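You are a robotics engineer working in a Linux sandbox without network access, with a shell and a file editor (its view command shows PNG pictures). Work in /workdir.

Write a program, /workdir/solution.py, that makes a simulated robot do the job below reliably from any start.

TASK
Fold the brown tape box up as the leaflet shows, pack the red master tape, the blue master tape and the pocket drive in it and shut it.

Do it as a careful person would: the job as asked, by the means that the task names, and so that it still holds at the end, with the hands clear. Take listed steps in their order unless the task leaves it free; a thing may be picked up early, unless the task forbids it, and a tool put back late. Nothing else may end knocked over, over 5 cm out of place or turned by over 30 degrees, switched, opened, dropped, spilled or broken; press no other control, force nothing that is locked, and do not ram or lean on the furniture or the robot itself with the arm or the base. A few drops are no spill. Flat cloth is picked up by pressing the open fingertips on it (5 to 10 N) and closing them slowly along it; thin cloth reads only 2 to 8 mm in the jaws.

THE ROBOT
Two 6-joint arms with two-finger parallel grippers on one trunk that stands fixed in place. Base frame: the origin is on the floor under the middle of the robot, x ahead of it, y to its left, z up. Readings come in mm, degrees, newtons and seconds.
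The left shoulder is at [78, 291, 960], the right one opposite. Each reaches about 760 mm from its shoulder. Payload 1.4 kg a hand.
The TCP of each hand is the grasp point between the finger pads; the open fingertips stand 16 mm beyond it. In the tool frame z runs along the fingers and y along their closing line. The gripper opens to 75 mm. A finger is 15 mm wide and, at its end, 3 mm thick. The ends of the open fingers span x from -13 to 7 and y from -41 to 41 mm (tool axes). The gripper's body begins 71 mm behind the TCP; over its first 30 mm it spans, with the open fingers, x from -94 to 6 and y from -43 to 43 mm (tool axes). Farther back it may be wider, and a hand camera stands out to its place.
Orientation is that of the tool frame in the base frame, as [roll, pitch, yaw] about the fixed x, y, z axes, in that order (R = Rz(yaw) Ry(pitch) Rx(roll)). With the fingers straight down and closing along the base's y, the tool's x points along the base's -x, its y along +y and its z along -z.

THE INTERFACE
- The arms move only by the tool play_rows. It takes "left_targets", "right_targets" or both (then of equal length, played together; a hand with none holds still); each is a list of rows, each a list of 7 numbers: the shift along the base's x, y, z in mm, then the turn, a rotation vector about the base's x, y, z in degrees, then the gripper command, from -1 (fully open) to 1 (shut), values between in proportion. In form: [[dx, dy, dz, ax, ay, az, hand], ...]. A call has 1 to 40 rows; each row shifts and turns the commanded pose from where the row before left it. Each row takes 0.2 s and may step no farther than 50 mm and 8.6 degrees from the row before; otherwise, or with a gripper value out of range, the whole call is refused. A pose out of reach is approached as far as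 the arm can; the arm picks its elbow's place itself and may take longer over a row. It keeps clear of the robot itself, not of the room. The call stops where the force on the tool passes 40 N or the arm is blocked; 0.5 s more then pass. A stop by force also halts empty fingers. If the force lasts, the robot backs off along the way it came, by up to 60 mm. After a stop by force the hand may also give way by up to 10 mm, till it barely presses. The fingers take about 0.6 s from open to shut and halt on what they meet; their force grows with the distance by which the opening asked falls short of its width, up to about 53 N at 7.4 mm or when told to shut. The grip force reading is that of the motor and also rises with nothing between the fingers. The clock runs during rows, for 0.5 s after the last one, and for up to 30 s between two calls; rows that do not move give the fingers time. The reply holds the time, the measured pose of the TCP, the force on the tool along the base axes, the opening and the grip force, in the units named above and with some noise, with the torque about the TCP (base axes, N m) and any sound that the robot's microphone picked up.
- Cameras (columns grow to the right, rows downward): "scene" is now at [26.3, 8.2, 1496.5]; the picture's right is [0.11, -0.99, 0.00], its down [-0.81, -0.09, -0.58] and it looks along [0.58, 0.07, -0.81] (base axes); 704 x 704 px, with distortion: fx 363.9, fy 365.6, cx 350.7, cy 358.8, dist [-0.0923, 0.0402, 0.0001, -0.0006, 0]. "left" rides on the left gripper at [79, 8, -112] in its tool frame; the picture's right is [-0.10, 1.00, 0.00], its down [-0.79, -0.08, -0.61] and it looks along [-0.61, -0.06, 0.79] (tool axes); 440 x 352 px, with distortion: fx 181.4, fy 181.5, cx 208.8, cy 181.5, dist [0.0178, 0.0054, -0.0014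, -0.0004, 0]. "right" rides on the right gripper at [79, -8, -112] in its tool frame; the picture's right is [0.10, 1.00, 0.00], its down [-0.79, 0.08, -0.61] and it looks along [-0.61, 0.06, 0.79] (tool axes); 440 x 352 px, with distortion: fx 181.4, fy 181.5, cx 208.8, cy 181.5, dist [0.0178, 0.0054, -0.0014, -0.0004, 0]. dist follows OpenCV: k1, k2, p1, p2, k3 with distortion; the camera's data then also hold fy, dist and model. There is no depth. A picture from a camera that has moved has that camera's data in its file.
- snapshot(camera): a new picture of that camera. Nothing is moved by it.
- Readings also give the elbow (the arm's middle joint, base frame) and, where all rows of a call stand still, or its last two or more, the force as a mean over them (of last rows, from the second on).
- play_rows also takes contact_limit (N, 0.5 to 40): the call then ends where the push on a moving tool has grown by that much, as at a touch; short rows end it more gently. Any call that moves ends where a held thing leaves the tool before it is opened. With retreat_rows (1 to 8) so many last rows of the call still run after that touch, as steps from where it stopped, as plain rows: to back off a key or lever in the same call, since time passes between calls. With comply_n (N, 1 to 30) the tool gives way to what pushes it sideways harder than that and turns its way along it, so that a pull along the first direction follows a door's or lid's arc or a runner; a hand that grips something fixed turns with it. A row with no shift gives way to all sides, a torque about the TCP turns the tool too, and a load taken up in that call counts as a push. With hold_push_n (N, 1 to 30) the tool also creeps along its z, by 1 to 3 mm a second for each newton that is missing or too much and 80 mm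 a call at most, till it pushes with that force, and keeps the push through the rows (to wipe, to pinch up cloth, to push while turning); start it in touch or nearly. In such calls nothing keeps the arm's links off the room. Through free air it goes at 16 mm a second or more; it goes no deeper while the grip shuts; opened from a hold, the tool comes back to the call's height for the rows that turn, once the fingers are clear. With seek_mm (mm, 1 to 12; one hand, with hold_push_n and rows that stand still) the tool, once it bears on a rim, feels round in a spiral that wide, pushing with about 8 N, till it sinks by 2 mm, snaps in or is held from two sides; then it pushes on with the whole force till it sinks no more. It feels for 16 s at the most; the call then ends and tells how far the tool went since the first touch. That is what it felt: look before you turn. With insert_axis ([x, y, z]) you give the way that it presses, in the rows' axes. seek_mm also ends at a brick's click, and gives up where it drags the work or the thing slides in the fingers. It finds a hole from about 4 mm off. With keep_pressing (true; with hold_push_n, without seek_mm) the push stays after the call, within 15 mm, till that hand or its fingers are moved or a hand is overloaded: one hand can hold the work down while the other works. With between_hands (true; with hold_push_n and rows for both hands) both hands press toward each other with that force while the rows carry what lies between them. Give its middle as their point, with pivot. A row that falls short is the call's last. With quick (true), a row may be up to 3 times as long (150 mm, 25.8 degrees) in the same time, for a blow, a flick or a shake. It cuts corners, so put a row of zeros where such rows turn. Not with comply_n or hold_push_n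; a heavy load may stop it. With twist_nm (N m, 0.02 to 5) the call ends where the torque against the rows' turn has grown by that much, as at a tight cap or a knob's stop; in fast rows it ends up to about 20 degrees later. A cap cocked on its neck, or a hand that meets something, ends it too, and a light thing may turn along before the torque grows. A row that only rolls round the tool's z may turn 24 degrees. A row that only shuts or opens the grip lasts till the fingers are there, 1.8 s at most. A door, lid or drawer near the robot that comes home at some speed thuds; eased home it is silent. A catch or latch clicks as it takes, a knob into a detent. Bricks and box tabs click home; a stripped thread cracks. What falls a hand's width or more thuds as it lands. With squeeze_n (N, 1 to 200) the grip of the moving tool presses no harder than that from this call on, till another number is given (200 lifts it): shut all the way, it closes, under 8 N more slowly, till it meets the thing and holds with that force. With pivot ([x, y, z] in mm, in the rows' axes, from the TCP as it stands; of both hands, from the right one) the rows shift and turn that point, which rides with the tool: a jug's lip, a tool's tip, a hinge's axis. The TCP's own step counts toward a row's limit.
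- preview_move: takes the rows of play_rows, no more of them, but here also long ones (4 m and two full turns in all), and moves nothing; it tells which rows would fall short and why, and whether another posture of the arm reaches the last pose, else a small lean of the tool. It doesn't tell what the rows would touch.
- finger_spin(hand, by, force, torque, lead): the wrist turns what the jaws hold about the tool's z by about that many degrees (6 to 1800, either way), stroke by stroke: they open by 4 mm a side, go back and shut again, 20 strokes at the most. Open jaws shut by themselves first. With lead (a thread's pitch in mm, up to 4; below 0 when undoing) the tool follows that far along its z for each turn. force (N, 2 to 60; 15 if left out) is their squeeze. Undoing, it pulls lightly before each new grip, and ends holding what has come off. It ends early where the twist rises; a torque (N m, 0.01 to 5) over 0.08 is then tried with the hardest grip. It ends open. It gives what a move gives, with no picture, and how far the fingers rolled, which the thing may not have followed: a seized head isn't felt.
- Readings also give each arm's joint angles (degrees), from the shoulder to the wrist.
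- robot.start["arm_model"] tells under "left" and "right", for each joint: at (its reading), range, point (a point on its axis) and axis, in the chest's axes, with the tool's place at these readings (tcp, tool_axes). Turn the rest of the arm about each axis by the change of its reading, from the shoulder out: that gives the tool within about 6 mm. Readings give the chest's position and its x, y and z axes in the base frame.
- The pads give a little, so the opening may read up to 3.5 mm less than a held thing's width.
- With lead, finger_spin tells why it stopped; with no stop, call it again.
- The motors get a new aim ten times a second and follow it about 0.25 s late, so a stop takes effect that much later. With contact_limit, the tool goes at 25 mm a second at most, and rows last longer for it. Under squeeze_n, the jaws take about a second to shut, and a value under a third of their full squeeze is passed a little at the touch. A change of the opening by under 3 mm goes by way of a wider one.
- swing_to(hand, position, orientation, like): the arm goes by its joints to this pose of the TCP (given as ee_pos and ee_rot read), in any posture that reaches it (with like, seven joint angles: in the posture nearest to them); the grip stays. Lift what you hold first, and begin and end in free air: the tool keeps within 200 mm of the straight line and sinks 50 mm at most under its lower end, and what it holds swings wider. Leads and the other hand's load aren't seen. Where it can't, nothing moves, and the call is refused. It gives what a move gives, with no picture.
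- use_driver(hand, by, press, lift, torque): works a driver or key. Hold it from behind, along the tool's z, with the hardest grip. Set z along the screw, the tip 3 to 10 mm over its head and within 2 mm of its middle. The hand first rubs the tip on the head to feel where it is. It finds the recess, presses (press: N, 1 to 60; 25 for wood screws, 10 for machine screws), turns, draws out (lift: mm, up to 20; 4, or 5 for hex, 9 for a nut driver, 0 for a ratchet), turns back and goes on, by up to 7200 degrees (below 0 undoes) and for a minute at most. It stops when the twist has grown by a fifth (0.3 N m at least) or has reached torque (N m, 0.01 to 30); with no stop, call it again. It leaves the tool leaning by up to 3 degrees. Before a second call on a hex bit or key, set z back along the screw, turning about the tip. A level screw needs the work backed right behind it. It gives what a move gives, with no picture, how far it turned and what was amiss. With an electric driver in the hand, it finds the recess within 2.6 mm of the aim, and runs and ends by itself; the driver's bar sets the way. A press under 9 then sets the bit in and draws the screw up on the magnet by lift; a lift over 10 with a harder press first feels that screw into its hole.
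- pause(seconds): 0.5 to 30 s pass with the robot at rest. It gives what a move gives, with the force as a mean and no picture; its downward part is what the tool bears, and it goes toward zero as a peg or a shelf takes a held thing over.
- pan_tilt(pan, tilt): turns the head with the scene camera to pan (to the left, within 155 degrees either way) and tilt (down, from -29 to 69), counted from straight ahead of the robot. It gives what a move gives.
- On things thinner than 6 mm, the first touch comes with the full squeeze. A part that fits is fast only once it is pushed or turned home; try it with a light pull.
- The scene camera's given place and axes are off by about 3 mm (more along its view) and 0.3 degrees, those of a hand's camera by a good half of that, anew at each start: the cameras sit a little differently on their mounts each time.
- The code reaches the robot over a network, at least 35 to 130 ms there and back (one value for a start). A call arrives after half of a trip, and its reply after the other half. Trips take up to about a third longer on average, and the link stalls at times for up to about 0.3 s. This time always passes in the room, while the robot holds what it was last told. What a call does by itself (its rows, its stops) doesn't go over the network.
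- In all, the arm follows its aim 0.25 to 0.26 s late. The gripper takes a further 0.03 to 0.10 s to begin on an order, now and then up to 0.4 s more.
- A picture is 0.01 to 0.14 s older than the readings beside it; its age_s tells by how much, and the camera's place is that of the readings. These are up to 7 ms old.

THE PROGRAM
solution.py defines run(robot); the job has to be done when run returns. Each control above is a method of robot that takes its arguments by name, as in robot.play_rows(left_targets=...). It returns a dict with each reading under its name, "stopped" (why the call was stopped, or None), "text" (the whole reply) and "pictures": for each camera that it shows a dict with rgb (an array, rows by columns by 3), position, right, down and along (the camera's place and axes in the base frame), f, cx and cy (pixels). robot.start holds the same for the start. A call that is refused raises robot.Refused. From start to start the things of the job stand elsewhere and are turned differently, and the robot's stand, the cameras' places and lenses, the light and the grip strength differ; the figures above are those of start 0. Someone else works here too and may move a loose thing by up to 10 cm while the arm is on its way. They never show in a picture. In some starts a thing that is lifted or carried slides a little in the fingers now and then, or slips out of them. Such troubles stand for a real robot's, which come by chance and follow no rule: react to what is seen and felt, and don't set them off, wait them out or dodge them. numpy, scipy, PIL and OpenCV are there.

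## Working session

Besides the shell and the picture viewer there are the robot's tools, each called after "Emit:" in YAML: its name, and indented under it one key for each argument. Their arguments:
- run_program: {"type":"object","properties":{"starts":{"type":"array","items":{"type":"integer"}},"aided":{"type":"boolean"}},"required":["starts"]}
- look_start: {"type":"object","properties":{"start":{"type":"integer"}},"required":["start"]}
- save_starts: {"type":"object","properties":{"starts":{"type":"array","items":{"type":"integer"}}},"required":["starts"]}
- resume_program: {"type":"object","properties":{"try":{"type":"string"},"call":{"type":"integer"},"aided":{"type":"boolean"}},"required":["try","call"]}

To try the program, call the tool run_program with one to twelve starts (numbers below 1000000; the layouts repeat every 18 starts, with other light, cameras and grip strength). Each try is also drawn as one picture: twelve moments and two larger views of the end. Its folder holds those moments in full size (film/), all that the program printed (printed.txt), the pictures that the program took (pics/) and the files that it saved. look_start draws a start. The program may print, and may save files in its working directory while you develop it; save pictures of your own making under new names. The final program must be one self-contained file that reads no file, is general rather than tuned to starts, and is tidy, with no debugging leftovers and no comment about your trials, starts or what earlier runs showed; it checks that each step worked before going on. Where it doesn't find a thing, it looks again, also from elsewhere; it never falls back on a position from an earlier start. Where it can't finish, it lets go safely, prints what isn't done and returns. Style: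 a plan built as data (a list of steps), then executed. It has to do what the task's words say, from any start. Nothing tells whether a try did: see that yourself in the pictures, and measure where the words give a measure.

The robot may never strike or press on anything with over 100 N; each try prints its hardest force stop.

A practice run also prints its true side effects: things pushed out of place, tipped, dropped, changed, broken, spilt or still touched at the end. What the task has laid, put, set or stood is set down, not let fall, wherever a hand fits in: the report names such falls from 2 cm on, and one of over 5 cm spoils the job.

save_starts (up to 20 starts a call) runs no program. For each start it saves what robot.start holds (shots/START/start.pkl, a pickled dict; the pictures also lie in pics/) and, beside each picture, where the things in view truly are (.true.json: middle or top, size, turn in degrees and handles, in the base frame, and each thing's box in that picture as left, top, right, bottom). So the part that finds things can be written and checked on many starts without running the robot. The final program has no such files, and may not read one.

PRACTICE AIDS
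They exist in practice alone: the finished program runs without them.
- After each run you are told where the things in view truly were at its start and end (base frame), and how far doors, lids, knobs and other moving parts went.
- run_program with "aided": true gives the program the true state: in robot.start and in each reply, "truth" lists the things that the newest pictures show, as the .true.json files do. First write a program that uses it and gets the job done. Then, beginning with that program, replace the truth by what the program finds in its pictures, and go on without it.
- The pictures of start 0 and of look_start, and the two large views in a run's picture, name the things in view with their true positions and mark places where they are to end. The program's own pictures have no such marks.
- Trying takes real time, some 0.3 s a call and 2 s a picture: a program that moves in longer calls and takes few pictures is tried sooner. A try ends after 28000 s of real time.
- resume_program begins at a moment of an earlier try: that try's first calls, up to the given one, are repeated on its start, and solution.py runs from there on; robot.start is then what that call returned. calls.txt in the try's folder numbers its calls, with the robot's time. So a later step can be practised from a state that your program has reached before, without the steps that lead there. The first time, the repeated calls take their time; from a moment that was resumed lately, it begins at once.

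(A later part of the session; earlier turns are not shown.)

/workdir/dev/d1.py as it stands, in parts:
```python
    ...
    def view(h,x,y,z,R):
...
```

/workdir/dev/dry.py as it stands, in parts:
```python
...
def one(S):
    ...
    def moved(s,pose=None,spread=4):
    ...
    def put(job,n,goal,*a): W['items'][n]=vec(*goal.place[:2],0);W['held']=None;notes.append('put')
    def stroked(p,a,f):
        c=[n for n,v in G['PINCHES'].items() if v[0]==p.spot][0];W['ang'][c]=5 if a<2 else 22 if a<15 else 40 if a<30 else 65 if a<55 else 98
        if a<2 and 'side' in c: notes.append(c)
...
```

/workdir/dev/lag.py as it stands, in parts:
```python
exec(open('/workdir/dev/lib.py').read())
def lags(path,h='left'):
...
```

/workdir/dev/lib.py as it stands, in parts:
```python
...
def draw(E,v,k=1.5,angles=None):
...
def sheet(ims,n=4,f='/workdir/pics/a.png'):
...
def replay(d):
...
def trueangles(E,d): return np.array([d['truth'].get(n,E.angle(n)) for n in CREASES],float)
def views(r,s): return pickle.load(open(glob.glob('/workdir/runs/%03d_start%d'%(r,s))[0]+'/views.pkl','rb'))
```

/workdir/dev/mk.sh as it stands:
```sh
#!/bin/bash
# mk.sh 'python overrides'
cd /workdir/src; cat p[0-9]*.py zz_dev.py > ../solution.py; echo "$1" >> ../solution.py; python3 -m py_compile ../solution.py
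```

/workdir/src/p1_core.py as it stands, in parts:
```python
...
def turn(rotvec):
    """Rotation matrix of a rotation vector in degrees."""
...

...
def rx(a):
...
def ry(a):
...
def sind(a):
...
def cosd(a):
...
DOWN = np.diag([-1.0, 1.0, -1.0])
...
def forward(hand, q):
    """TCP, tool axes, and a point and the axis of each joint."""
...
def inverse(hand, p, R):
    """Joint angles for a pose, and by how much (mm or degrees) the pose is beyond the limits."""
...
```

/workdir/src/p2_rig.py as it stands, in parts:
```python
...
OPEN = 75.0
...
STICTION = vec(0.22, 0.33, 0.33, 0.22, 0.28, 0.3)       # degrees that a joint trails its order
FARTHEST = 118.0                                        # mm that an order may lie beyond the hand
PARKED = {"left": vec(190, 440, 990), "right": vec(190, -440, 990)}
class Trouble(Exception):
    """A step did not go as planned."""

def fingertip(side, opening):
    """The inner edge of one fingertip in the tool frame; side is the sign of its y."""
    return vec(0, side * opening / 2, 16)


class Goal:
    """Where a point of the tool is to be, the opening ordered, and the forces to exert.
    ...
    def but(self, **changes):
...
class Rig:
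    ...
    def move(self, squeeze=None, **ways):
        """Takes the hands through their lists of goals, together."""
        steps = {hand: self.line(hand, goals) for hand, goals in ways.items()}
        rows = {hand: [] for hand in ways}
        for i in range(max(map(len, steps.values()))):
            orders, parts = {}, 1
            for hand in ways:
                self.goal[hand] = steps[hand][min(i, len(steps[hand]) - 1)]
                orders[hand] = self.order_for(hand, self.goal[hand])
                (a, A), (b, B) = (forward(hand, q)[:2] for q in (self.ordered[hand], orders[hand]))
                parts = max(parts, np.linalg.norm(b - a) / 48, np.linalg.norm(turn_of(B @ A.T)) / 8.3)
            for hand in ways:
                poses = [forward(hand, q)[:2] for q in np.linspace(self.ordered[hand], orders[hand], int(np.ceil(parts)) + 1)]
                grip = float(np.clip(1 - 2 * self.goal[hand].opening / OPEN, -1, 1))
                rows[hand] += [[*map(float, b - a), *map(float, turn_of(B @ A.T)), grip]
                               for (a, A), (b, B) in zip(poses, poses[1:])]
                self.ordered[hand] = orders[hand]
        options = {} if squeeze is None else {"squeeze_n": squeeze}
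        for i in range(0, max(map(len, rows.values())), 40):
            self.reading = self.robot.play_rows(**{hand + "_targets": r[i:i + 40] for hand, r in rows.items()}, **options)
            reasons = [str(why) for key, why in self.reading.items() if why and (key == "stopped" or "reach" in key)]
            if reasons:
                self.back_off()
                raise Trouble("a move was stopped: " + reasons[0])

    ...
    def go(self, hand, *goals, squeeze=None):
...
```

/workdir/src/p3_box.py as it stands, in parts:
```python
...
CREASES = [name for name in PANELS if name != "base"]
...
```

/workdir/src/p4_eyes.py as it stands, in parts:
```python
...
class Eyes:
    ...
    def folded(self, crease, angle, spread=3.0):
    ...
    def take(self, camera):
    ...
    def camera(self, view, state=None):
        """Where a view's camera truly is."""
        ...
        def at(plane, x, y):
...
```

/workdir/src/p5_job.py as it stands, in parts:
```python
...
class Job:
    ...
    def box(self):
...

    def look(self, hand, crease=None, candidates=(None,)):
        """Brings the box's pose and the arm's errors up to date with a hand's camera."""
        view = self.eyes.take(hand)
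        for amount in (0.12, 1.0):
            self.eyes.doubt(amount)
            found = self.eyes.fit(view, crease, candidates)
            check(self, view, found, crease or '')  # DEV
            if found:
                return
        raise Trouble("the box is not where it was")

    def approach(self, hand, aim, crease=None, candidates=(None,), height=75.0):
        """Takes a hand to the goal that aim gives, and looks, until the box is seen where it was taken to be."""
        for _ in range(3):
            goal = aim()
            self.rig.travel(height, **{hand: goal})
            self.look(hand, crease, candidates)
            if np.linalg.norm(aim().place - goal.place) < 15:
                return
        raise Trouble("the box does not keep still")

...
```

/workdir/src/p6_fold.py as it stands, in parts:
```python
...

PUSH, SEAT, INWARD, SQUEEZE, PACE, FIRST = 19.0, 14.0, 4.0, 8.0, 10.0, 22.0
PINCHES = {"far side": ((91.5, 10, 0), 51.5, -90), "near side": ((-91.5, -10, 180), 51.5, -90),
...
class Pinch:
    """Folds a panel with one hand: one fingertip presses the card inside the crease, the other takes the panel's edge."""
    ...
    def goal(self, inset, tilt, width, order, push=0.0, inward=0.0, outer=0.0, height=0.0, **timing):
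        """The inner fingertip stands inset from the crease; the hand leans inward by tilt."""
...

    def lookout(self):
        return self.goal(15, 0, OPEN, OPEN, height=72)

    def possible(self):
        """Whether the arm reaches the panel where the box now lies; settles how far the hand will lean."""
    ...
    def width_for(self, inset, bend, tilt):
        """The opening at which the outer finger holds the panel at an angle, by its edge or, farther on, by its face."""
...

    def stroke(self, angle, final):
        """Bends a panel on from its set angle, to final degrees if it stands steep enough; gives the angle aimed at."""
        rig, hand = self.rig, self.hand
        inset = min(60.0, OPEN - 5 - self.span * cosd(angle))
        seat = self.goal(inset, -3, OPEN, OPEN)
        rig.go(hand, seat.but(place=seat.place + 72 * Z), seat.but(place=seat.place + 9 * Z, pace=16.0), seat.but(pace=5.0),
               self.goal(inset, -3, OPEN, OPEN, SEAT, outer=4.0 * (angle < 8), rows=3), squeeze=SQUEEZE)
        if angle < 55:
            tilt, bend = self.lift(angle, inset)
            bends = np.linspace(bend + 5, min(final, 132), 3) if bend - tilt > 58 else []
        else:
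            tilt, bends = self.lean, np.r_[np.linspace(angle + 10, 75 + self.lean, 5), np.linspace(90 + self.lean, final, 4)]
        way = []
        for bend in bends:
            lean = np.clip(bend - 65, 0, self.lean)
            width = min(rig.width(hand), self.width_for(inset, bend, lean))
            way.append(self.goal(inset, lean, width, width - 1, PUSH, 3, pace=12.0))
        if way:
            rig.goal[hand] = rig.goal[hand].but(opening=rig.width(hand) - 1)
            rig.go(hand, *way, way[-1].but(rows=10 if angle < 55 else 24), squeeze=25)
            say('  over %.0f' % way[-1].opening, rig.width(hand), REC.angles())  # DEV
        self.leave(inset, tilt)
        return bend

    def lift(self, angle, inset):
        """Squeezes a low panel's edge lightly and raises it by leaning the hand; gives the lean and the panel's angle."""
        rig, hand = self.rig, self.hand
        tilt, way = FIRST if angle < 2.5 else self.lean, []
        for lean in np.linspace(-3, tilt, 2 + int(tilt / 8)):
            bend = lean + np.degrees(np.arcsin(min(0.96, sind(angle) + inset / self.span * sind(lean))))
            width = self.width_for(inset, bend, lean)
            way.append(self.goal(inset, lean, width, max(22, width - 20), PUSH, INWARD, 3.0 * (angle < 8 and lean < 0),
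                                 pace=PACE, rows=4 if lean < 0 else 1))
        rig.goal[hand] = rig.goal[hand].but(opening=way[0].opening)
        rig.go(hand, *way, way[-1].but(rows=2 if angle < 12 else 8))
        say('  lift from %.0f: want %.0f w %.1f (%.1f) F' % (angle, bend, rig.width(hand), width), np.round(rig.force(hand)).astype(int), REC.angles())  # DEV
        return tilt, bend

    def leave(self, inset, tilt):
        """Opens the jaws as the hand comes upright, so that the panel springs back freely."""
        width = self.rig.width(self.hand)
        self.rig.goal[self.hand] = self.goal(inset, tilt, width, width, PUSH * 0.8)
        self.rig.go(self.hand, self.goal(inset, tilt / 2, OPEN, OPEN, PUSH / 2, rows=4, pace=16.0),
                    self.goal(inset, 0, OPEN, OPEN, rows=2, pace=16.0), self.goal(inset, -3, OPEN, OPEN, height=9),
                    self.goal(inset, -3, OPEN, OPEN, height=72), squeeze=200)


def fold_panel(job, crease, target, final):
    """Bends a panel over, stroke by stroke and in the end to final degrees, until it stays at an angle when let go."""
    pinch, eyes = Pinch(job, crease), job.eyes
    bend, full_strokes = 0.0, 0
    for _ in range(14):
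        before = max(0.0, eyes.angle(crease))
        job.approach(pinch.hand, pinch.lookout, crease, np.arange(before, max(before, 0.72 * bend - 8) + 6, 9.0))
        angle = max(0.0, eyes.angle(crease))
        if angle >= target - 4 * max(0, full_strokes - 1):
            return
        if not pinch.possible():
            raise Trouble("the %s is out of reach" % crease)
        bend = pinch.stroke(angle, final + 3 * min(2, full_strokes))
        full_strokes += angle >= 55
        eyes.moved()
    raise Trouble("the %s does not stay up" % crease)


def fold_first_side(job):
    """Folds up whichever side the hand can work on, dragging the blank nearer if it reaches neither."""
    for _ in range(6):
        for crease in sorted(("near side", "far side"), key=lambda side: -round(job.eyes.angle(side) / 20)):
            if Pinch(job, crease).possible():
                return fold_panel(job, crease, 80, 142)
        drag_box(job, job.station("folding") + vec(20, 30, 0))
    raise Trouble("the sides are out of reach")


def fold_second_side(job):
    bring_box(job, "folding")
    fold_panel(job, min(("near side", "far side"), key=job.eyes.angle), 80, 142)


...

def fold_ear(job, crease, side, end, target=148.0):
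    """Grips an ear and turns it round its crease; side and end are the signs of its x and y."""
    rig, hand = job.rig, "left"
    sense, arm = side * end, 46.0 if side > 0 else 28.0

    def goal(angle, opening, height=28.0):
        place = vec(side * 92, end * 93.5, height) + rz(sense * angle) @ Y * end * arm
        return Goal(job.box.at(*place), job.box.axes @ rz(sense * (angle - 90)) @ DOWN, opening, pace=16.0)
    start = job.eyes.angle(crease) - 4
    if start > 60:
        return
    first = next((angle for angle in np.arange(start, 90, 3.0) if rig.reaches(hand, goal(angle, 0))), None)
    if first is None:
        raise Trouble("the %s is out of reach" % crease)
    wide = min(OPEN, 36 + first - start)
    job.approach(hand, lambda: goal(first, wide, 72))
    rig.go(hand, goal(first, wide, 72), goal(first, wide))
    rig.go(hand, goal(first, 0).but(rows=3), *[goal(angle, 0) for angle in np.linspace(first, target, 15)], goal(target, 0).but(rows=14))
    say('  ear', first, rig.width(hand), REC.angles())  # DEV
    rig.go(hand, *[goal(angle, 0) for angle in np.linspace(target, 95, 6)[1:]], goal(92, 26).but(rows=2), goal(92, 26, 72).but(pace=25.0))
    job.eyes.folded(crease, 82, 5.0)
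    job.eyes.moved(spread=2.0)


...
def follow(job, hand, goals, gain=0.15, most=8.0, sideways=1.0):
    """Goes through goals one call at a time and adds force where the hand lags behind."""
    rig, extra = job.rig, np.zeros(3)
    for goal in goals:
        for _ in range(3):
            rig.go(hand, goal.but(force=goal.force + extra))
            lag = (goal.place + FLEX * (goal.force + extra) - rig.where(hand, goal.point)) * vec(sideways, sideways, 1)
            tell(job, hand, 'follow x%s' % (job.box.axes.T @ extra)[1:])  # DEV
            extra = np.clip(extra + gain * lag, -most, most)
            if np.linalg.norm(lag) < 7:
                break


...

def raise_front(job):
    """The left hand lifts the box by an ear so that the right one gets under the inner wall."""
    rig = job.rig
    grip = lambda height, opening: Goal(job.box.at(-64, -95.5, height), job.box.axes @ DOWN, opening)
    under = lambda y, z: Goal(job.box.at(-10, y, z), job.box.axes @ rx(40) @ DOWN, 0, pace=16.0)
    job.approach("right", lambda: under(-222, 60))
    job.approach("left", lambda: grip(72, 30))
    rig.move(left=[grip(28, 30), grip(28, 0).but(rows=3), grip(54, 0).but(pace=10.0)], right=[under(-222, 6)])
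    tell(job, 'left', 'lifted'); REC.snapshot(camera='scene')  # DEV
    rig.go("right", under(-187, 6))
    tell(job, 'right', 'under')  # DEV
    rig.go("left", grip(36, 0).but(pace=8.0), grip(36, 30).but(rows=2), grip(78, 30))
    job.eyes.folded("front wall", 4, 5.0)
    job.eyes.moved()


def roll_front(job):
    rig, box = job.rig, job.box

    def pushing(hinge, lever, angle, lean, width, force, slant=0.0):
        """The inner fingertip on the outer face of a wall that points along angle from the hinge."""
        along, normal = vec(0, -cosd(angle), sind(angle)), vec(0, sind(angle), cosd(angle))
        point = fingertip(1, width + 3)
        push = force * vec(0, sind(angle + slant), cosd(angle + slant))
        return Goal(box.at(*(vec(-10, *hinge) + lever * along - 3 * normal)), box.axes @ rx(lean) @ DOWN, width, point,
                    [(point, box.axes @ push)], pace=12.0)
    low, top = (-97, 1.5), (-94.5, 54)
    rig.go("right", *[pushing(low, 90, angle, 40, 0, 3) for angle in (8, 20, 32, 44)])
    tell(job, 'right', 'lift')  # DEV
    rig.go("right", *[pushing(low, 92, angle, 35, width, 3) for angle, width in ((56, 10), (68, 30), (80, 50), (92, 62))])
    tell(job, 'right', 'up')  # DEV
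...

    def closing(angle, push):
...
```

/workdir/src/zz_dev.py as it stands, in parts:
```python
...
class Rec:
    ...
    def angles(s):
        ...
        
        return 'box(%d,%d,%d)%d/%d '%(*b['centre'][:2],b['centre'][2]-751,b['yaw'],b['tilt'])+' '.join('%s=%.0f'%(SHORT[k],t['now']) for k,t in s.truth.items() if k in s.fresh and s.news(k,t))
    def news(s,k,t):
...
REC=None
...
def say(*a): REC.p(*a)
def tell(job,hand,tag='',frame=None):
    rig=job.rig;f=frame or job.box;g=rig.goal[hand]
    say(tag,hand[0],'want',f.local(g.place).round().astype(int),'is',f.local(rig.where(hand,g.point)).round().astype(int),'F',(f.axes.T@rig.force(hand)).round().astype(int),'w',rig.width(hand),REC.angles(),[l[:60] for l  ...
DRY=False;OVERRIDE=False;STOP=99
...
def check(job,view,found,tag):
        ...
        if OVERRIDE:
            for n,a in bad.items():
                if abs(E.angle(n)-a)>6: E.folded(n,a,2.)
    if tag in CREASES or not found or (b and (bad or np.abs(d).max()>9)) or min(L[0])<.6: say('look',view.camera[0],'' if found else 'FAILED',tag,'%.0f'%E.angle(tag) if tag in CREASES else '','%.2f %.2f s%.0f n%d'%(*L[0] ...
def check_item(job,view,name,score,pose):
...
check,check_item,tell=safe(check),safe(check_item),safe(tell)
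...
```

```bash
cd /workdir && python3 dev/lag.py runs/043_start12 runs/043_start16 | cut -c1-140 | awk '$4>88 || /force|block/' | head -20; python3 - <<'E'
import pickle,numpy as np
L=pickle.load(open('/workdir/runs/043_start12/log.pkl','rb'))
for i,(n,k,o) in enumerate(L):
    if o.get('stopped'): print(i,o['text'][:330].replace('\n',' | '))
E
```

```text
start12 21 15 109 [-84.  32. -61.] 19 [ 0.  6.  4.  8. -6.  2.] [ 1. -0. 21.] 
start12 27 15 109 [-84.  30. -62.] 19 [ 0.  6.  4.  8. -6.  2.] [ 1. -1. 22.] 
start12 33 15 115 [-89.  32. -65.] 20 [ 0.  6.  5.  8. -6.  3.] [ 3. -1. 20.] 
start12 39 16 119 [-89.  38. -68.] 22 [ 0.  5.  4. 12. -5.  3.] [ 3. -0. 18.] 
start12 45 22 132 [-106.   40.  -68.] 4 [  3.  -2.  27. -21.  -0.   3.] [0. 0. 1.]  the force on the tool passed 
start12 57 22 123 [-94.  41. -68.] 23 [ 0.  4.  5. 14. -5.  3.] [ 1. -2.  0.]  the arm was blocked (hand on 
start12 69 22 118 [-90.  44. -63.] 23 [ 0.  3.  4. 15. -5.  3.] [ 1. -1.  0.]  the arm was blocked (hand on 
start16 104 15 101 [-78.  13. -63.] 17 [ 1.  6.  4.  6. -7.  2.] [ 4.  2. 19.] 
start16 110 15 106 [-83.  13. -64.] 18 [ 1.  6.  5.  6. -7.  3.] [ 4.  0. 18.] 
start16 116 16 115 [-91.  20. -69.] 21 [ 1.  5.  4. 11. -8.  3.] [ 4.  1. 16.] 
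start16 122 22 129 [-102.   22.  -75.] 23 [ 1.  5.  5. 12. -9.  4.] [-1.  1.  4.]  the arm was blocked (hand on 
start16 134 22 100 [-77.  23. -58.] 18 [ 0.  4.  4.  9. -7.  3.] [ 4.  0. 18.] 
start16 140 22 100 [-79.  21. -57.] 19 [ 1.  4.  4.  9. -8.  3.] [ 3.  1. 19.] 
start16 141 13 106 [-84.  21. -61.] 19 [ 1.  5.  4.  9. -9.  3.] [ 5.  1. 18.] 
start16 147 39 100 [-77.  22. -61.] 19 [ 0.  5.  4.  8. -9.  3.] [ 1.  1. 21.] 
start16 153 39 100 [-78.  23. -58.] 19 [ 0.  5.  4.  8. -9.  3.] [ 2.  1. 21.] 
start16 227 0 58 [-20.  37. -40.] 14 [ 1.  6. -0.  2. 13. -2.] [0. 1. 0.]  the force on the tool passed 
45 time: 85.3 | left_ee_pos: [467.7, 129.3, 777.3] | left_ee_rot: [163.7, -2.2, 72.5] | left_contact_force: [0.3, 0.5, 0.7] | left_torque: [-0.03, -0.04, -0.01] | left_grip_width: 57.6 | left_grasp_force: 0.0 | left_joint angles: [30.4, 39.2, 0.0, 103.3, 21.9, 95.7, -78.2] | left_elbow: [223.0, 203.2, 1166.8] | right_ee_pos: [191.3, -443.4, 1003.2] | 
57 time: 114.7 | left_ee_pos: [455.5, 128.1, 783.1] | left_ee_rot: [143.4, -2.5, 72.1] | left_contact_force: [1.4, -1.5, 0.2] | left_mean force: [4.92, -1.17, 12.96] | left_torque: [0.08, 0.15, -0.01] | left_grip_width: 44.7 | left_grasp_force: 3.1 | left_joint angles: [33.4, 31.8, 0.0, 128.0, -15.0, 101.2, -78.8] | left_elbow: [196.2, 212.4, 1183.7
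69 time: 144.3 | left_ee_pos: [441.1, 127.9, 782.9] | left_ee_rot: [142.9, -2.5, 71.2] | left_contact_force: [1.1, -0.8, 0.0] | left_mean force: [4.57, -1.21, 13.7] | left_torque: [-0.01, 0.2, 0.06] | left_grip_width: 42.1 | left_grasp_force: 3.8 | left_joint angles: [34.7, 30.2, 0.0, 131.8, -17.5, 101.5, -78.6] | left_elbow: [187.3, 212.5, 1186.6] | 
```

```bash
cd /workdir && cat > /tmp/t8.py <<'E'
exec(open('/workdir/dev/lib.py').read())
ims=[]
for r,s,ns in ((43,16,(78,90,145,157)),(42,5,(92,104))):
    for d in views(r,s):
        if d['n'] in ns and d['cam']=='left':
            E,v=replay(d);ims.append(draw(E,v,1.2,trueangles(E,d)))
sheet(ims,3)
E
python3 /tmp/t8.py
```

```text
(no output)
```

View /workdir/pics/a.png

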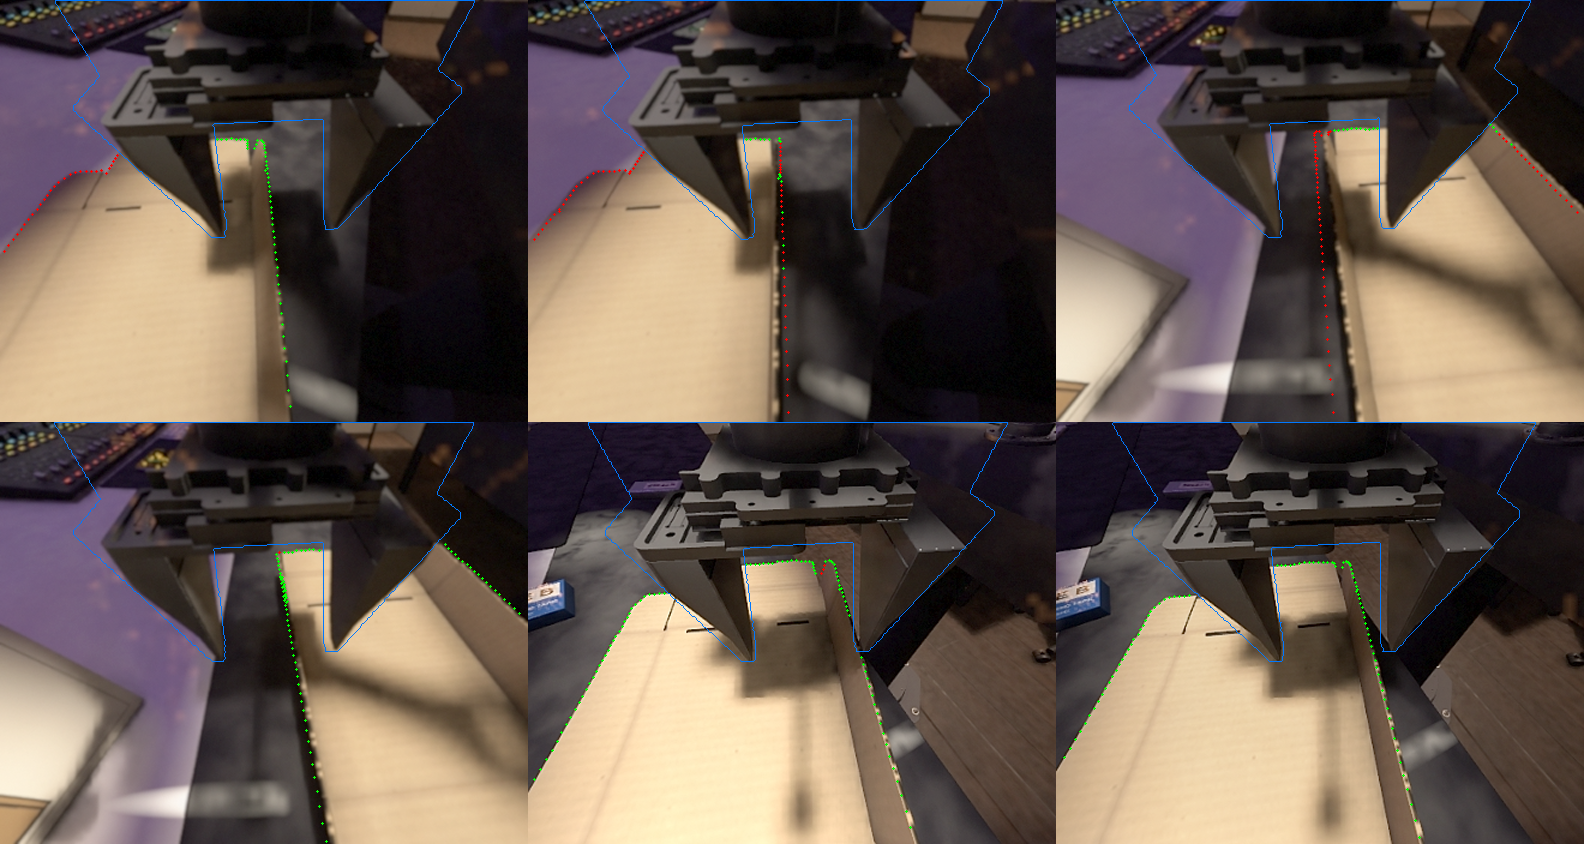

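```bash
cd /workdir && python3 - <<'E'
exec(open('/workdir/dev/lib.py').read())
for path,idx in (('043_start12',45),('042_start14',41)):
    L=pickle.load(open('/workdir/runs/%s/log.pkl'%path,'rb'));h='left'
    q=lambda o:np.array(o[h+'_joint angles'])[[0,1,3,4,5,6]];P=list(forward(h,q(L[0][2]))[:2])
    for i,(n,k,o) in enumerate(L[:idx+1]):
        if n!='play_rows': continue
        for j,r in enumerate(k.get(h+'_targets') or []):
            P=[P[0]+r[:3],turn(r[3:6])@P[1]]
            if i==idx and 5<j<14: print(j+1,P[0].round(),inverse(h,*P)[0].round(),round(r[6],2))
    print([l for l in L[idx][2]['text'].split('\n') if not l.startswith(('right','chest','head','left_j','left_el','left_ee'))])
E
```

```text
7 [398. 146. 713.] [ 30.  51.  96.  40.  87. -77.] -0.31
8 [389. 150. 713.] [ 30.  48. 102.  35.  88. -76.] -0.29
9 [379. 155. 713.] [ 31.  46. 107.  30.  89. -76.] -0.26
10 [370. 160. 712.] [ 31.  43. 113.  25.  90. -75.] -0.23
11 [366. 164. 711.] [ 32.  41. 118.  20.  91. -75.] -0.2
12 [364. 166. 712.] [ 32.  39. 122.  14.  93. -75.] -0.17
13 [363. 168. 711.] [ 33.  38. 127.   8.  94. -75.] -0.13
14 [362. 170. 710.] [ 34.  37. 131.   1.  96. -75.] -0.09
['time: 85.3', 'left_contact_force: [0.3, 0.5, 0.7]', 'left_torque: [-0.03, -0.04, -0.01]', 'left_grip_width: 57.6', 'left_grasp_force: 0.0', "left joints allow a turn about the tool's z of: [40.0, -200.0]", 'stops so far: 1, the hardest at 40 N', 'stopped in row 11 (left hand): the force on the tool passed its limit at 40 N (the readings are from after the stop); the commanded pose is now the measured one']
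7 [368.  94. 710.] [ 38.  52.  95.  36.  89. -46.] -0.68
8 [362.  96. 711.] [ 39.  51.  98.  34.  90. -45.] -0.67
9 [356.  98. 712.] [ 40.  49. 101.  32.  92. -44.] -0.65
10 [351. 100. 712.] [ 41.  48. 103.  29.  93. -43.] -0.63
11 [345. 102. 713.] [ 42.  47. 106.  27.  94. -43.] -0.61
12 [340. 104. 712.] [ 42.  46. 108.  25.  95. -42.] -0.59
13 [336. 106. 712.] [ 43.  45. 111.  23.  97. -41.] -0.56
14 [332. 107. 712.] [ 44.  44. 113.  21.  98. -41.] -0.54
['time: 79.0', 'left_contact_force: [0.0, 0.3, 5.3]', 'left_torque: [-0.02, 0.04, -0.02]', 'left_grip_width: 72.4', 'left_grasp_force: 0.0', "left joints allow a turn about the tool's z of: [70.0, -170.0]", 'stops so far: 1, the hardest at 40 N', 'stopped in row 12 (left hand): the force on the tool passed its limit at 40 N (the readings are from after the stop); the commanded pose is now the measured one']
```

```bash
cd /workdir && python3 - <<'E'
s=open('src/p6_fold.py').read()
def rep(a,b,n=1):
    global s
    assert a in s,a
    s=s.replace(a,b) if n==0 else s.replace(a,b,n)
rep('PUSH, SEAT, INWARD, SQUEEZE, PACE, FIRST = 19.0, 14.0, 4.0, 8.0, 10.0, 22.0','PUSH, SEAT = 20.0, 15.0\nFIRST_SQUEEZES = (11.0, 15.0, 13.0, 19.0)')
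rep('''    def lookout(self):
        return self.goal(15, 0, OPEN, OPEN, height=72)''','''    def lookout(self, angle):
        """From where the hand's camera tells best how steep the panel stands."""
        return self.goal(15 if angle < 55 else 60, 0, OPEN, OPEN, height=72)''')
rep('def stroke(self, angle, final):','def stroke(self, angle, final, squeeze):')
rep('rows=3), squeeze=SQUEEZE)','rows=3), squeeze=200)')
rep('self.lift(angle, inset)\n','self.lift(angle, inset, squeeze)\n')
rep('rows=10 if angle < 55 else 24), squeeze=25)','rows=10 if angle < 55 else 24), squeeze=25 if angle < 55 else 200)')
a=s.index('    def lift(self'); b=s.index('    def leave(self')
s=s[:a]+'''    def lift(self, angle, inset, squeeze):
        """Squeezes a low panel's edge lightly and raises it by leaning the hand; gives the lean and the panel's angle."""
        rig, hand, way = self.rig, self.hand, []
        tilt = 26.0 if angle < 2.5 else self.lean
        for lean in np.linspace(-3, tilt, 2 + int(tilt / 8)):
            bend = lean + np.degrees(np.arcsin(min(0.96, sind(angle) + inset / self.span * sind(lean))))
            width = self.width_for(inset, bend, lean)
            way.append(self.goal(inset, lean, width, max(22, width - 20), PUSH, 4, pace=12.0 if angle < 2.5 else 8.0))
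        shut = self.goal(inset, -3, inset + self.span * cosd(angle), way[0].opening, SEAT, 2, 3.0 * (angle < 8))
        rig.goal[hand] = rig.goal[hand].but(opening=shut.opening)
        rig.go(hand, shut.but(rows=3), shut.but(rows=1), squeeze=11)
        w0 = rig.width(hand)  # DEV
        rig.go(hand, way[0].but(rows=2), *way[1:], way[-1].but(rows=1 if angle < 12 else 4), squeeze=squeeze if angle < 8 else 9)
        say('  lift from %.0f S%d: w %.0f>%.0f (%.0f) want %.0f' % (angle, squeeze, w0, rig.width(hand), width, bend), REC.angles())  # DEV
        return tilt, bend

'''+s[b:]
a=s.index('def fold_panel('); b=s.index('def fold_first_side')
s=s[:a]+'''def fold_panel(job, crease, target, final):
    """Bends a panel over, stroke by stroke and in the end to final degrees, until it stays at an angle when let go."""
    pinch, eyes = Pinch(job, crease), job.eyes
    bend, full_strokes = 0.0, 0
    for count in range(20):
        before = max(0.0, eyes.angle(crease))
        candidates = np.arange(min(before, 85), max(before, 0.66 * bend - 6) + 6, 9.0)
        job.approach(pinch.hand, lambda: pinch.lookout(candidates[-1]), crease, candidates, cameras=("scene", pinch.hand))
        angle = max(0.0, eyes.angle(crease))
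        if angle >= target - 3 * max(0, full_strokes - 1):
            return
        if not pinch.possible():
            raise Trouble("the %s is out of reach" % crease)
        try:
            bend = pinch.stroke(angle, final + 4 * min(2, full_strokes), FIRST_SQUEEZES[count % 4])
            full_strokes += angle >= 55
        except Stopped as error:
            say('  stopped', str(error)[20:70], REC.angles())  # DEV
            bend = angle + 50
        eyes.moved()
    raise Trouble("the %s does not stay up" % crease)


'''+s[b:]
rep('crease, 80, 142)','crease, 83, 152)');rep('key=job.eyes.angle), 80, 142)','key=job.eyes.angle), 83, 152)')
rep('target=148.0','target=131.0');rep('job.eyes.folded(crease, 82, 5.0)','job.eyes.folded(crease, 76, 5.0)')
rep('np.linspace(target, 95, 6)[1:]], goal(92, 26).but(rows=2), goal(92, 26, 72)','np.linspace(target, 88, 5)[1:]], goal(84, 26).but(rows=2), goal(84, 26, 72)')
rep("say('  ear', first,","say('  ear %.0f' % first,")
a=s.index('def raise_front('); b=s.index('def roll_front')
s=s[:a]+'''def raise_front(job):
    """The left hand lifts the box by an ear so that the right one gets under the inner wall."""
    rig = job.rig
    grip = lambda height, opening, roll=0: Goal(job.box.at(-64, -95.5, height), job.box.axes @ ry(roll) @ DOWN, opening)
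    under = lambda y, z: Goal(job.box.at(-10, y, z), job.box.axes @ rx(52) @ DOWN, 0, pace=16.0)
    job.approach("right", lambda: under(-222, 60))
    job.approach("left", lambda: grip(72, 36))
    rig.move(left=[grip(28, 36), grip(28, 0).but(rows=3), grip(56, 0, 9).but(pace=10.0)], right=[under(-222, 6)])
    tell(job, 'left', 'lifted')  # DEV
    rig.go("right", under(-188, 6))
    tell(job, 'right', 'under')  # DEV
    rig.go("left", grip(44, 0, 5).but(pace=8.0), grip(44, 30, 5).but(rows=2), grip(84, 30))
    job.eyes.folded("front wall", 4, 5.0)
    job.eyes.moved()


'''+s[b:]
rep('''[pushing(low, 90, angle, 40, 0, 3) for angle in (8, 20, 32, 44)]''','''[pushing(low, 90, angle, lean, 0, 3) for angle, lean in ((8, 52), (20, 52), (32, 48), (44, 42))]''')
rep("            tell(job, hand, 'follow x%s' % (job.box.axes.T @ extra)[1:])  # DEV","            tell(job, hand, 'f%s' % (job.box.axes.T @ extra)[1:].round())  # DEV")
open('src/p6_fold.py','w').write(s)
s=open('src/p2_rig.py').read()
rep('FARTHEST = 118.0','FARTHEST = 108.0')
rep('''def fingertip(''','''class Stopped(Trouble):
    """A move ended early; the hands have let go and backed off."""


def fingertip(''')
rep('raise Trouble("a move was stopped: "','raise Stopped("a move was stopped: "')
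open('src/p2_rig.py','w').write(s)
s=open('src/p5_job.py').read()
rep('def look(self, hand, crease','def look(self, camera, crease');rep("with a hand's camera.\"\"\"\n        view = self.eyes.take(hand)","with a camera's picture.\"\"\"\n        view = self.eyes.take(camera)")
rep('height=75.0):','height=75.0, cameras=None):')
rep('''            self.look(hand, crease, candidates)
            if np''','''            for camera in cameras or [hand]:
                self.look(camera, crease, candidates)
            if np''')
open('src/p5_job.py','w').write(s)
s=open('src/zz_dev.py').read()
rep("if tag in CREASES or not found","if (tag in CREASES and view.camera!='scene' and (not b or tag in bad)) or not found")
rep("(b and (bad or np.abs(d).max()>9))","(b and (set(bad)-{tag} or np.abs(d).max()>9))")
rep("            for n,a in bad.items():\n                if abs(E.angle(n)-a)>6: E.folded(n,a,2.)","            for n,a in bad.items():\n                if abs(E.angle(n)-a)>6 and n!=tag: E.folded(n,a,2.)")
rep("'w',rig.width(hand),REC.angles()","'w%.0f'%rig.width(hand),REC.angles()")
rep("        return 'box(%d,%d,%d)%d/%d '%(*b['centre'][:2],b['centre'][2]-751,b['yaw'],b['tilt'])+","        t='box(%d,%d,%d)%d/%d '%(*b['centre'][:2],b['centre'][2]-751,b['yaw'],b['tilt']);old,s.lastbox=s.__dict__.get('lastbox'),t\n        return (t if t!=old else '')+")
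open('src/zz_dev.py','w').write(s)
s=open('dev/dry.py').read()
rep('def stroked(p,a,f):','def stroked(p,a,f,*_):')
open('dev/dry.py','w').write(s)
E
dev/mk.sh 'OVERRIDE=True;STOP=6' && python3 dev/dry.py 14 12 16
```

```text
14  321 put far side near side {}
12  302 far side near side {}
16  340 put put near side far side {}
```

Emit:
run_program:
  starts: [14,12,16]
  aided: true

```text
start 14: the program ran to its end; ended at 347 s after 191 calls; force stops 2, the hardest at 40 N; side effects: none; picture: runs/044_start14/film.png
truly, at the start (base frame, mm): brown tape box middle [331.0, 69.0, 751.0], turned 7.0 degrees; master tape middle [359.0, -167.0, 760.0], turned -66.0 degrees; brown tape box inside top [331.0, 70.0, 753.0], turned 7.0 degrees; master tape middle [283.0, -289.0, 758.0], turned 136.0 degrees; pocket drive middle [508.0, -250.0, 760.0], turned 91.0 degrees; brown tape box left side middle [215.0, 54.0, 751.0], turned to -0.0 degrees (shut 90.0, open 0.0); brown tape box front wall middle [347.0, -53.0, 751.0], turned to -0.0 degrees (shut 90.0, open 0.0); brown tape box left front ear middle [231.0, -68.0, 751.0], turned to -0.0 degrees (shut 90.0, open 0.0); brown tape box back wall middle [316.0, 190.0, 751.0], turned to 0.0 degrees (shut 90.0, open 0.0); brown tape box left back ear middle [200.0, 175.0, 751.0], turned to 0.0 degrees (shut 90.0, open 0.0); brown tape box wall top middle [350.0, -81.0, 751.0], turned to -0.0 degrees (shut 90.0, open 0.0); brown tape box right side middle [448.0, 83.0, 751.0], turned to -0.0 degrees (shut 90.0, open 0.0); brown tape box inner wall middle [354.0, -110.0, 751.0], turned to 0.0 degrees (shut 90.0, open 0.0); brown tape box right front ear middle [463.0, -38.0, 751.0], turned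 to -0.0 degrees (shut 90.0, open 0.0); brown tape box right back ear middle [432.0, 204.0, 751.0], turned to 0.0 degrees (shut 90.0, open 0.0); brown tape box lid middle [302.0, 306.0, 751.0], turned to 0.0 degrees (shut 90.0, open 0.0)
truly, at the end (base frame, mm): brown tape box middle [452.0, 141.0, 752.0], turned 13.0 degrees; master tape middle [401.0, -225.0, 758.0], turned -1.0 degrees; brown tape box inside top [452.0, 143.0, 753.0], turned 13.0 degrees; master tape middle [283.0, -289.0, 758.0], turned 136.0 degrees; pocket drive middle [508.0, -250.0, 760.0], turned 91.0 degrees; brown tape box left side middle [359.0, 119.0, 777.0], turned to 80.8 degrees (shut 90.0, open 0.0); brown tape box left front ear middle [387.0, -1.0, 777.0], turned to -1.1 degrees (shut 90.0, open 0.0); brown tape box left back ear middle [330.0, 237.0, 777.0], turned to -1.1 degrees (shut 90.0, open 0.0); brown tape box front wall middle [480.0, 22.0, 752.0], turned to 0.1 degrees (shut 90.0, open 0.0); brown tape box back wall middle [424.0, 260.0, 752.0], turned to -0.0 degrees (shut 90.0, open 0.0); brown tape box right side middle [544.0, 163.0, 777.0], turned to 82.8 degrees (shut 90.0, open 0.0); brown tape box wall top middle [487.0, -6.0, 752.0], turned to -0.1 degrees (shut 90.0, open 0.0); brown tape box inner wall middle [494.0, -34.0, 752.0], turned to -0.0 degrees (shut 90.0, open 0.0); brown tape box right front ear middle [574.0, 44.0, 777.0], turned to -2.8 degrees (shut 90.0, open 0.0); brown tape box right back ear middle [517.0, 282.0, 777.0], turned to -2.7 degrees (shut 90.0, open 0.0); brown tape box left lid wing middle [292.0, 352.0, 752.0], turned to 0.2 degrees (shut 90.0, open 0.0)
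truly, parts that move: brown tape box left side turns from 90 (shut) to 0 (open) degrees: -0 at the start, -0 to 137.3 on the way, 80.8 at the end; brown tape box front wall turns from 90 (shut) to 0 (open) degrees: -0 at the start, -0 to 0.4 on the way, 0.1 at the end; brown tape box left front ear turns from 90 (shut) to 0 (open) degrees: -0 at the start, -5.6 to 0.3 on the way, -1.1 at the end; brown tape box back wall turns from 90 (shut) to 0 (open) degrees: 0 at the start, 0 to 0.2 on the way, -0 at the end; brown tape box left back ear turns from 90 (shut) to 0 (open) degrees: 0 at the start, -5.6 to 0.4 on the way, -1.1 at the end; brown tape box wall top turns from 90 (shut) to 0 (open) degrees: -0 at the start, -0.1 to -0 on the way, -0.1 at the end; brown tape box right side turns from 90 (shut) to 0 (open) degrees: -0 at the start, -0 to 142.3 on the way, 82.8 at the end; brown tape box inner wall turns from 90 (shut) to 0 (open) degrees: 0 at the start, 0 to 0 on the way, -0 at the end
trouble: a move was stopped: row 1 (row 1: joint 4 at its end (1 is at the shoulder); short by 13.0 mm and 0.0 degrees)
trouble: a move was stopped: row 1 (row 1: joint 4 at its end (1 is at the shoulder); short by 21.0 mm and 1.0 degrees)
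trouble: a move was stopped: row 1 (row 1: joint 4 at its end (1 is at the shoulder); short by 21.0 mm and 1.0 degrees)
Not done: fold up the other side; fold in the ears; roll and lock the front wall (a move was stopped: row 1 (row 1: joint 4 at its end (1 is at the shoulder); short by 21.0 mm and 1.0 degrees)).

start 12: the program ran to its end; ended at 399 s after 215 calls; force stops 3, the hardest at 40 N; side effects: none; picture: runs/044_start12/film.png
truly, at the start (base frame, mm): brown tape box middle [363.0, 146.0, 751.0], turned -14.0 degrees; master tape middle [302.0, -277.0, 758.0], turned 100.0 degrees; brown tape box inside top [363.0, 148.0, 753.0], turned -14.0 degrees; master tape middle [303.0, -181.0, 758.0], turned 171.0 degrees; pocket drive middle [416.0, -202.0, 758.0], turned 146.0 degrees; brown tape box left front ear middle [220.0, 55.0, 751.0], turned to -0.0 degrees (shut 90.0, open 0.0); brown tape box wall top middle [327.0, 0.0, 751.0], turned to -0.0 degrees (shut 90.0, open 0.0); brown tape box front wall middle [334.0, 28.0, 751.0], turned to -0.0 degrees (shut 90.0, open 0.0); brown tape box inner wall middle [320.0, -28.0, 751.0], turned to 0.0 degrees (shut 90.0, open 0.0); brown tape box left side middle [249.0, 174.0, 751.0], turned to 0.0 degrees (shut 90.0, open 0.0); brown tape box right front ear middle [448.0, 0.0, 751.0], turned to -0.0 degrees (shut 90.0, open 0.0); brown tape box right side middle [477.0, 119.0, 751.0], turned to 0.0 degrees (shut 90.0, open 0.0); brown tape box left back ear middle [278.0, 292.0, 751.0], turned to 0.0 degrees (shut 90.0, open 0.0); brown tape box back wall middle [391.0, 265.0, 751.0], turned to -0.0 degrees (shut 90.0, open 0.0); brown tape box right back ear middle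 [505.0, 237.0, 751.0], turned to 0.0 degrees (shut 90.0, open 0.0); brown tape box lid middle [419.0, 379.0, 751.0], turned to 0.0 degrees (shut 90.0, open 0.0)
truly, at the end (base frame, mm): brown tape box middle [378.0, 130.0, 751.0], turned -17.0 degrees; master tape middle [302.0, -277.0, 758.0], turned 100.0 degrees; brown tape box inside top [379.0, 132.0, 753.0], turned -17.0 degrees; master tape middle [303.0, -181.0, 758.0], turned 171.0 degrees; pocket drive middle [416.0, -202.0, 758.0], turned 146.0 degrees; brown tape box left lid wing middle [345.0, 393.0, 752.0], turned to 0.1 degrees (shut 90.0, open 0.0); brown tape box left back ear middle [301.0, 280.0, 752.0], turned to 0.3 degrees (shut 90.0, open 0.0); brown tape box lid middle [447.0, 360.0, 752.0], turned to -0.1 degrees (shut 90.0, open 0.0); brown tape box lid flap middle [479.0, 467.0, 752.0], turned to 0.0 degrees (shut 90.0, open 0.0); brown tape box left side middle [266.0, 164.0, 752.0], turned to 0.3 degrees (shut 90.0, open 0.0); brown tape box back wall middle [413.0, 247.0, 752.0], turned to 0.0 degrees (shut 90.0, open 0.0)
truly, parts that move: brown tape box left front ear turns from 90 (shut) to 0 (open) degrees: -0 at the start, -0 to 0.2 on the way, 0.2 at the end; brown tape box wall top turns from 90 (shut) to 0 (open) degrees: -0 at the start, -0.1 to -0 on the way, -0.1 at the end; brown tape box front wall turns from 90 (shut) to 0 (open) degrees: -0 at the start, -0 to 0.4 on the way, 0.1 at the end; brown tape box inner wall turns from 90 (shut) to 0 (open) degrees: 0 at the start, 0 to 0 on the way, -0 at the end; brown tape box left side turns from 90 (shut) to 0 (open) degrees: 0 at the start, 0 to 0.3 on the way, 0.3 at the end; brown tape box right front ear turns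 from 90 (shut) to 0 (open) degrees: -0 at the start, -0.1 to 0.1 on the way, -0.1 at the end; brown tape box right side turns from 90 (shut) to 0 (open) degrees: 0 at the start, 0 to 122.4 on the way, 26.4 at the end; brown tape box left back ear turns from 90 (shut) to 0 (open) degrees: 0 at the start, 0 to 0.3 on the way, 0.3 at the end
trouble: the box is not where it was
trouble: the box would not slide into place
trouble: the box would not slide into place
Not done: fold up the other side; fold in the ears; roll and lock the front wall (the box would not slide into place).

start 16: the program ran to its end; ended at 657 s after 358 calls; force stops 3, the hardest at 40 N; side effects: none; picture: runs/044_start16/film.png
truly, at the start (base frame, mm): brown tape box middle [425.0, 139.0, 751.0], turned 21.0 degrees; master tape middle [351.0, -312.0, 758.0], turned -113.0 degrees; brown tape box inside top [424.0, 140.0, 753.0], turned 21.0 degrees; master tape middle [351.0, -173.0, 758.0], turned 123.0 degrees; pocket drive middle [569.0, -156.0, 758.0], turned -60.0 degrees; brown tape box left side middle [316.0, 96.0, 751.0], turned to 0.0 degrees (shut 90.0, open 0.0); brown tape box left back ear middle [272.0, 209.0, 751.0], turned to 0.0 degrees (shut 90.0, open 0.0); brown tape box left front ear middle [361.0, -18.0, 751.0], turned to -0.0 degrees (shut 90.0, open 0.0); brown tape box back wall middle [380.0, 253.0, 751.0], turned to -0.0 degrees (shut 90.0, open 0.0); brown tape box front wall middle [470.0, 25.0, 751.0], turned to -0.0 degrees (shut 90.0, open 0.0); brown tape box wall top middle [480.0, -2.0, 751.0], turned to -0.0 degrees (shut 90.0, open 0.0); brown tape box inner wall middle [491.0, -28.0, 751.0], turned to 0.0 degrees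 (shut 90.0, open 0.0); brown tape box left lid wing middle [237.0, 326.0, 751.0], turned to 0.0 degrees (shut 90.0, open 0.0); brown tape box right side middle [534.0, 181.0, 751.0], turned to 0.0 degrees (shut 90.0, open 0.0); brown tape box lid middle [338.0, 362.0, 751.0], turned to 0.0 degrees (shut 90.0, open 0.0); brown tape box right back ear middle [490.0, 295.0, 751.0], turned to 0.0 degrees (shut 90.0, open 0.0)
truly, at the end (base frame, mm): brown tape box middle [379.0, 117.0, 751.0], turned 7.0 degrees; master tape middle [323.0, -326.0, 758.0], turned -110.0 degrees; brown tape box inside top [379.0, 119.0, 753.0], turned 7.0 degrees; master tape middle [392.0, -289.0, 758.0], turned 97.0 degrees; pocket drive middle [465.0, -366.0, 758.0], turned -63.0 degrees; brown tape box left lid wing middle [243.0, 345.0, 752.0], turned to 0.1 degrees (shut 90.0, open 0.0); brown tape box lid flap middle [336.0, 466.0, 752.0], turned to 0.1 degrees (shut 90.0, open 0.0); brown tape box lid middle [350.0, 354.0, 751.0], turned to 0.0 degrees (shut 90.0, open 0.0); brown tape box left back ear middle [298.0, 209.0, 782.0], turned to 72.8 degrees (shut 90.0, open 0.0); brown tape box back wall middle [364.0, 238.0, 751.0], turned to 0.0 degrees (shut 90.0, open 0.0); brown tape box right lid wing middle [456.0, 371.0, 752.0], turned to 0.2 degrees (shut 90.0, open 0.0); brown tape box right back ear middle [436.0, 226.0, 782.0], turned to 73.1 degrees (shut 90.0, open 0.0); brown tape box left side middle [284.0, 105.0, 777.0], turned to 79.2 degrees (shut 90.0, open 0.0)
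truly, parts that move: brown tape box left side turns from 90 (shut) to 0 (open) degrees: 0 at the start, 0 to 139.2 on the way, 79.2 at the end; brown tape box left back ear turns from 90 (shut) to 0 (open) degrees: 0 at the start, -9.5 to 130.5 on the way, 72.8 at the end; brown tape box left front ear turns from 90 (shut) to 0 (open) degrees: -0 at the start, -9.5 to 130.2 on the way, 73.5 at the end; brown tape box back wall turns from 90 (shut) to 0 (open) degrees: -0 at the start, -0.8 to 1.4 on the way, 0 at the end; brown tape box front wall turns from 90 (shut) to 0 (open) degrees: -0 at the start, -2.5 to 94.4 on the way, 29.1 at the end; brown tape box wall top turns from 90 (shut) to 0 (open) degrees: -0 at the start, -0.1 to 91.2 on the way, 56.9 at the end; brown tape box inner wall turns from 90 (shut) to 0 (open) degrees: 0 at the start, -0.1 to 69.4 on the way, 40.4 at the end; brown tape box left lid wing turns from 90 (shut) to 0 (open) degrees: 0 at the start, 0 to 0.1 on the way, 0.1 at the end
trouble: a move was stopped: stopped in row 1 (right hand): the force on the tool passed its limit at 40 N (the readings are from after the stop); the commanded pose is now the measured one
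trouble: a move was stopped: stopped in row 3 (right hand): the force on the tool passed its limit at 40 N (the readings are from after the stop); the commanded pose is now the measured one
The box is folded, packed and shut.
```

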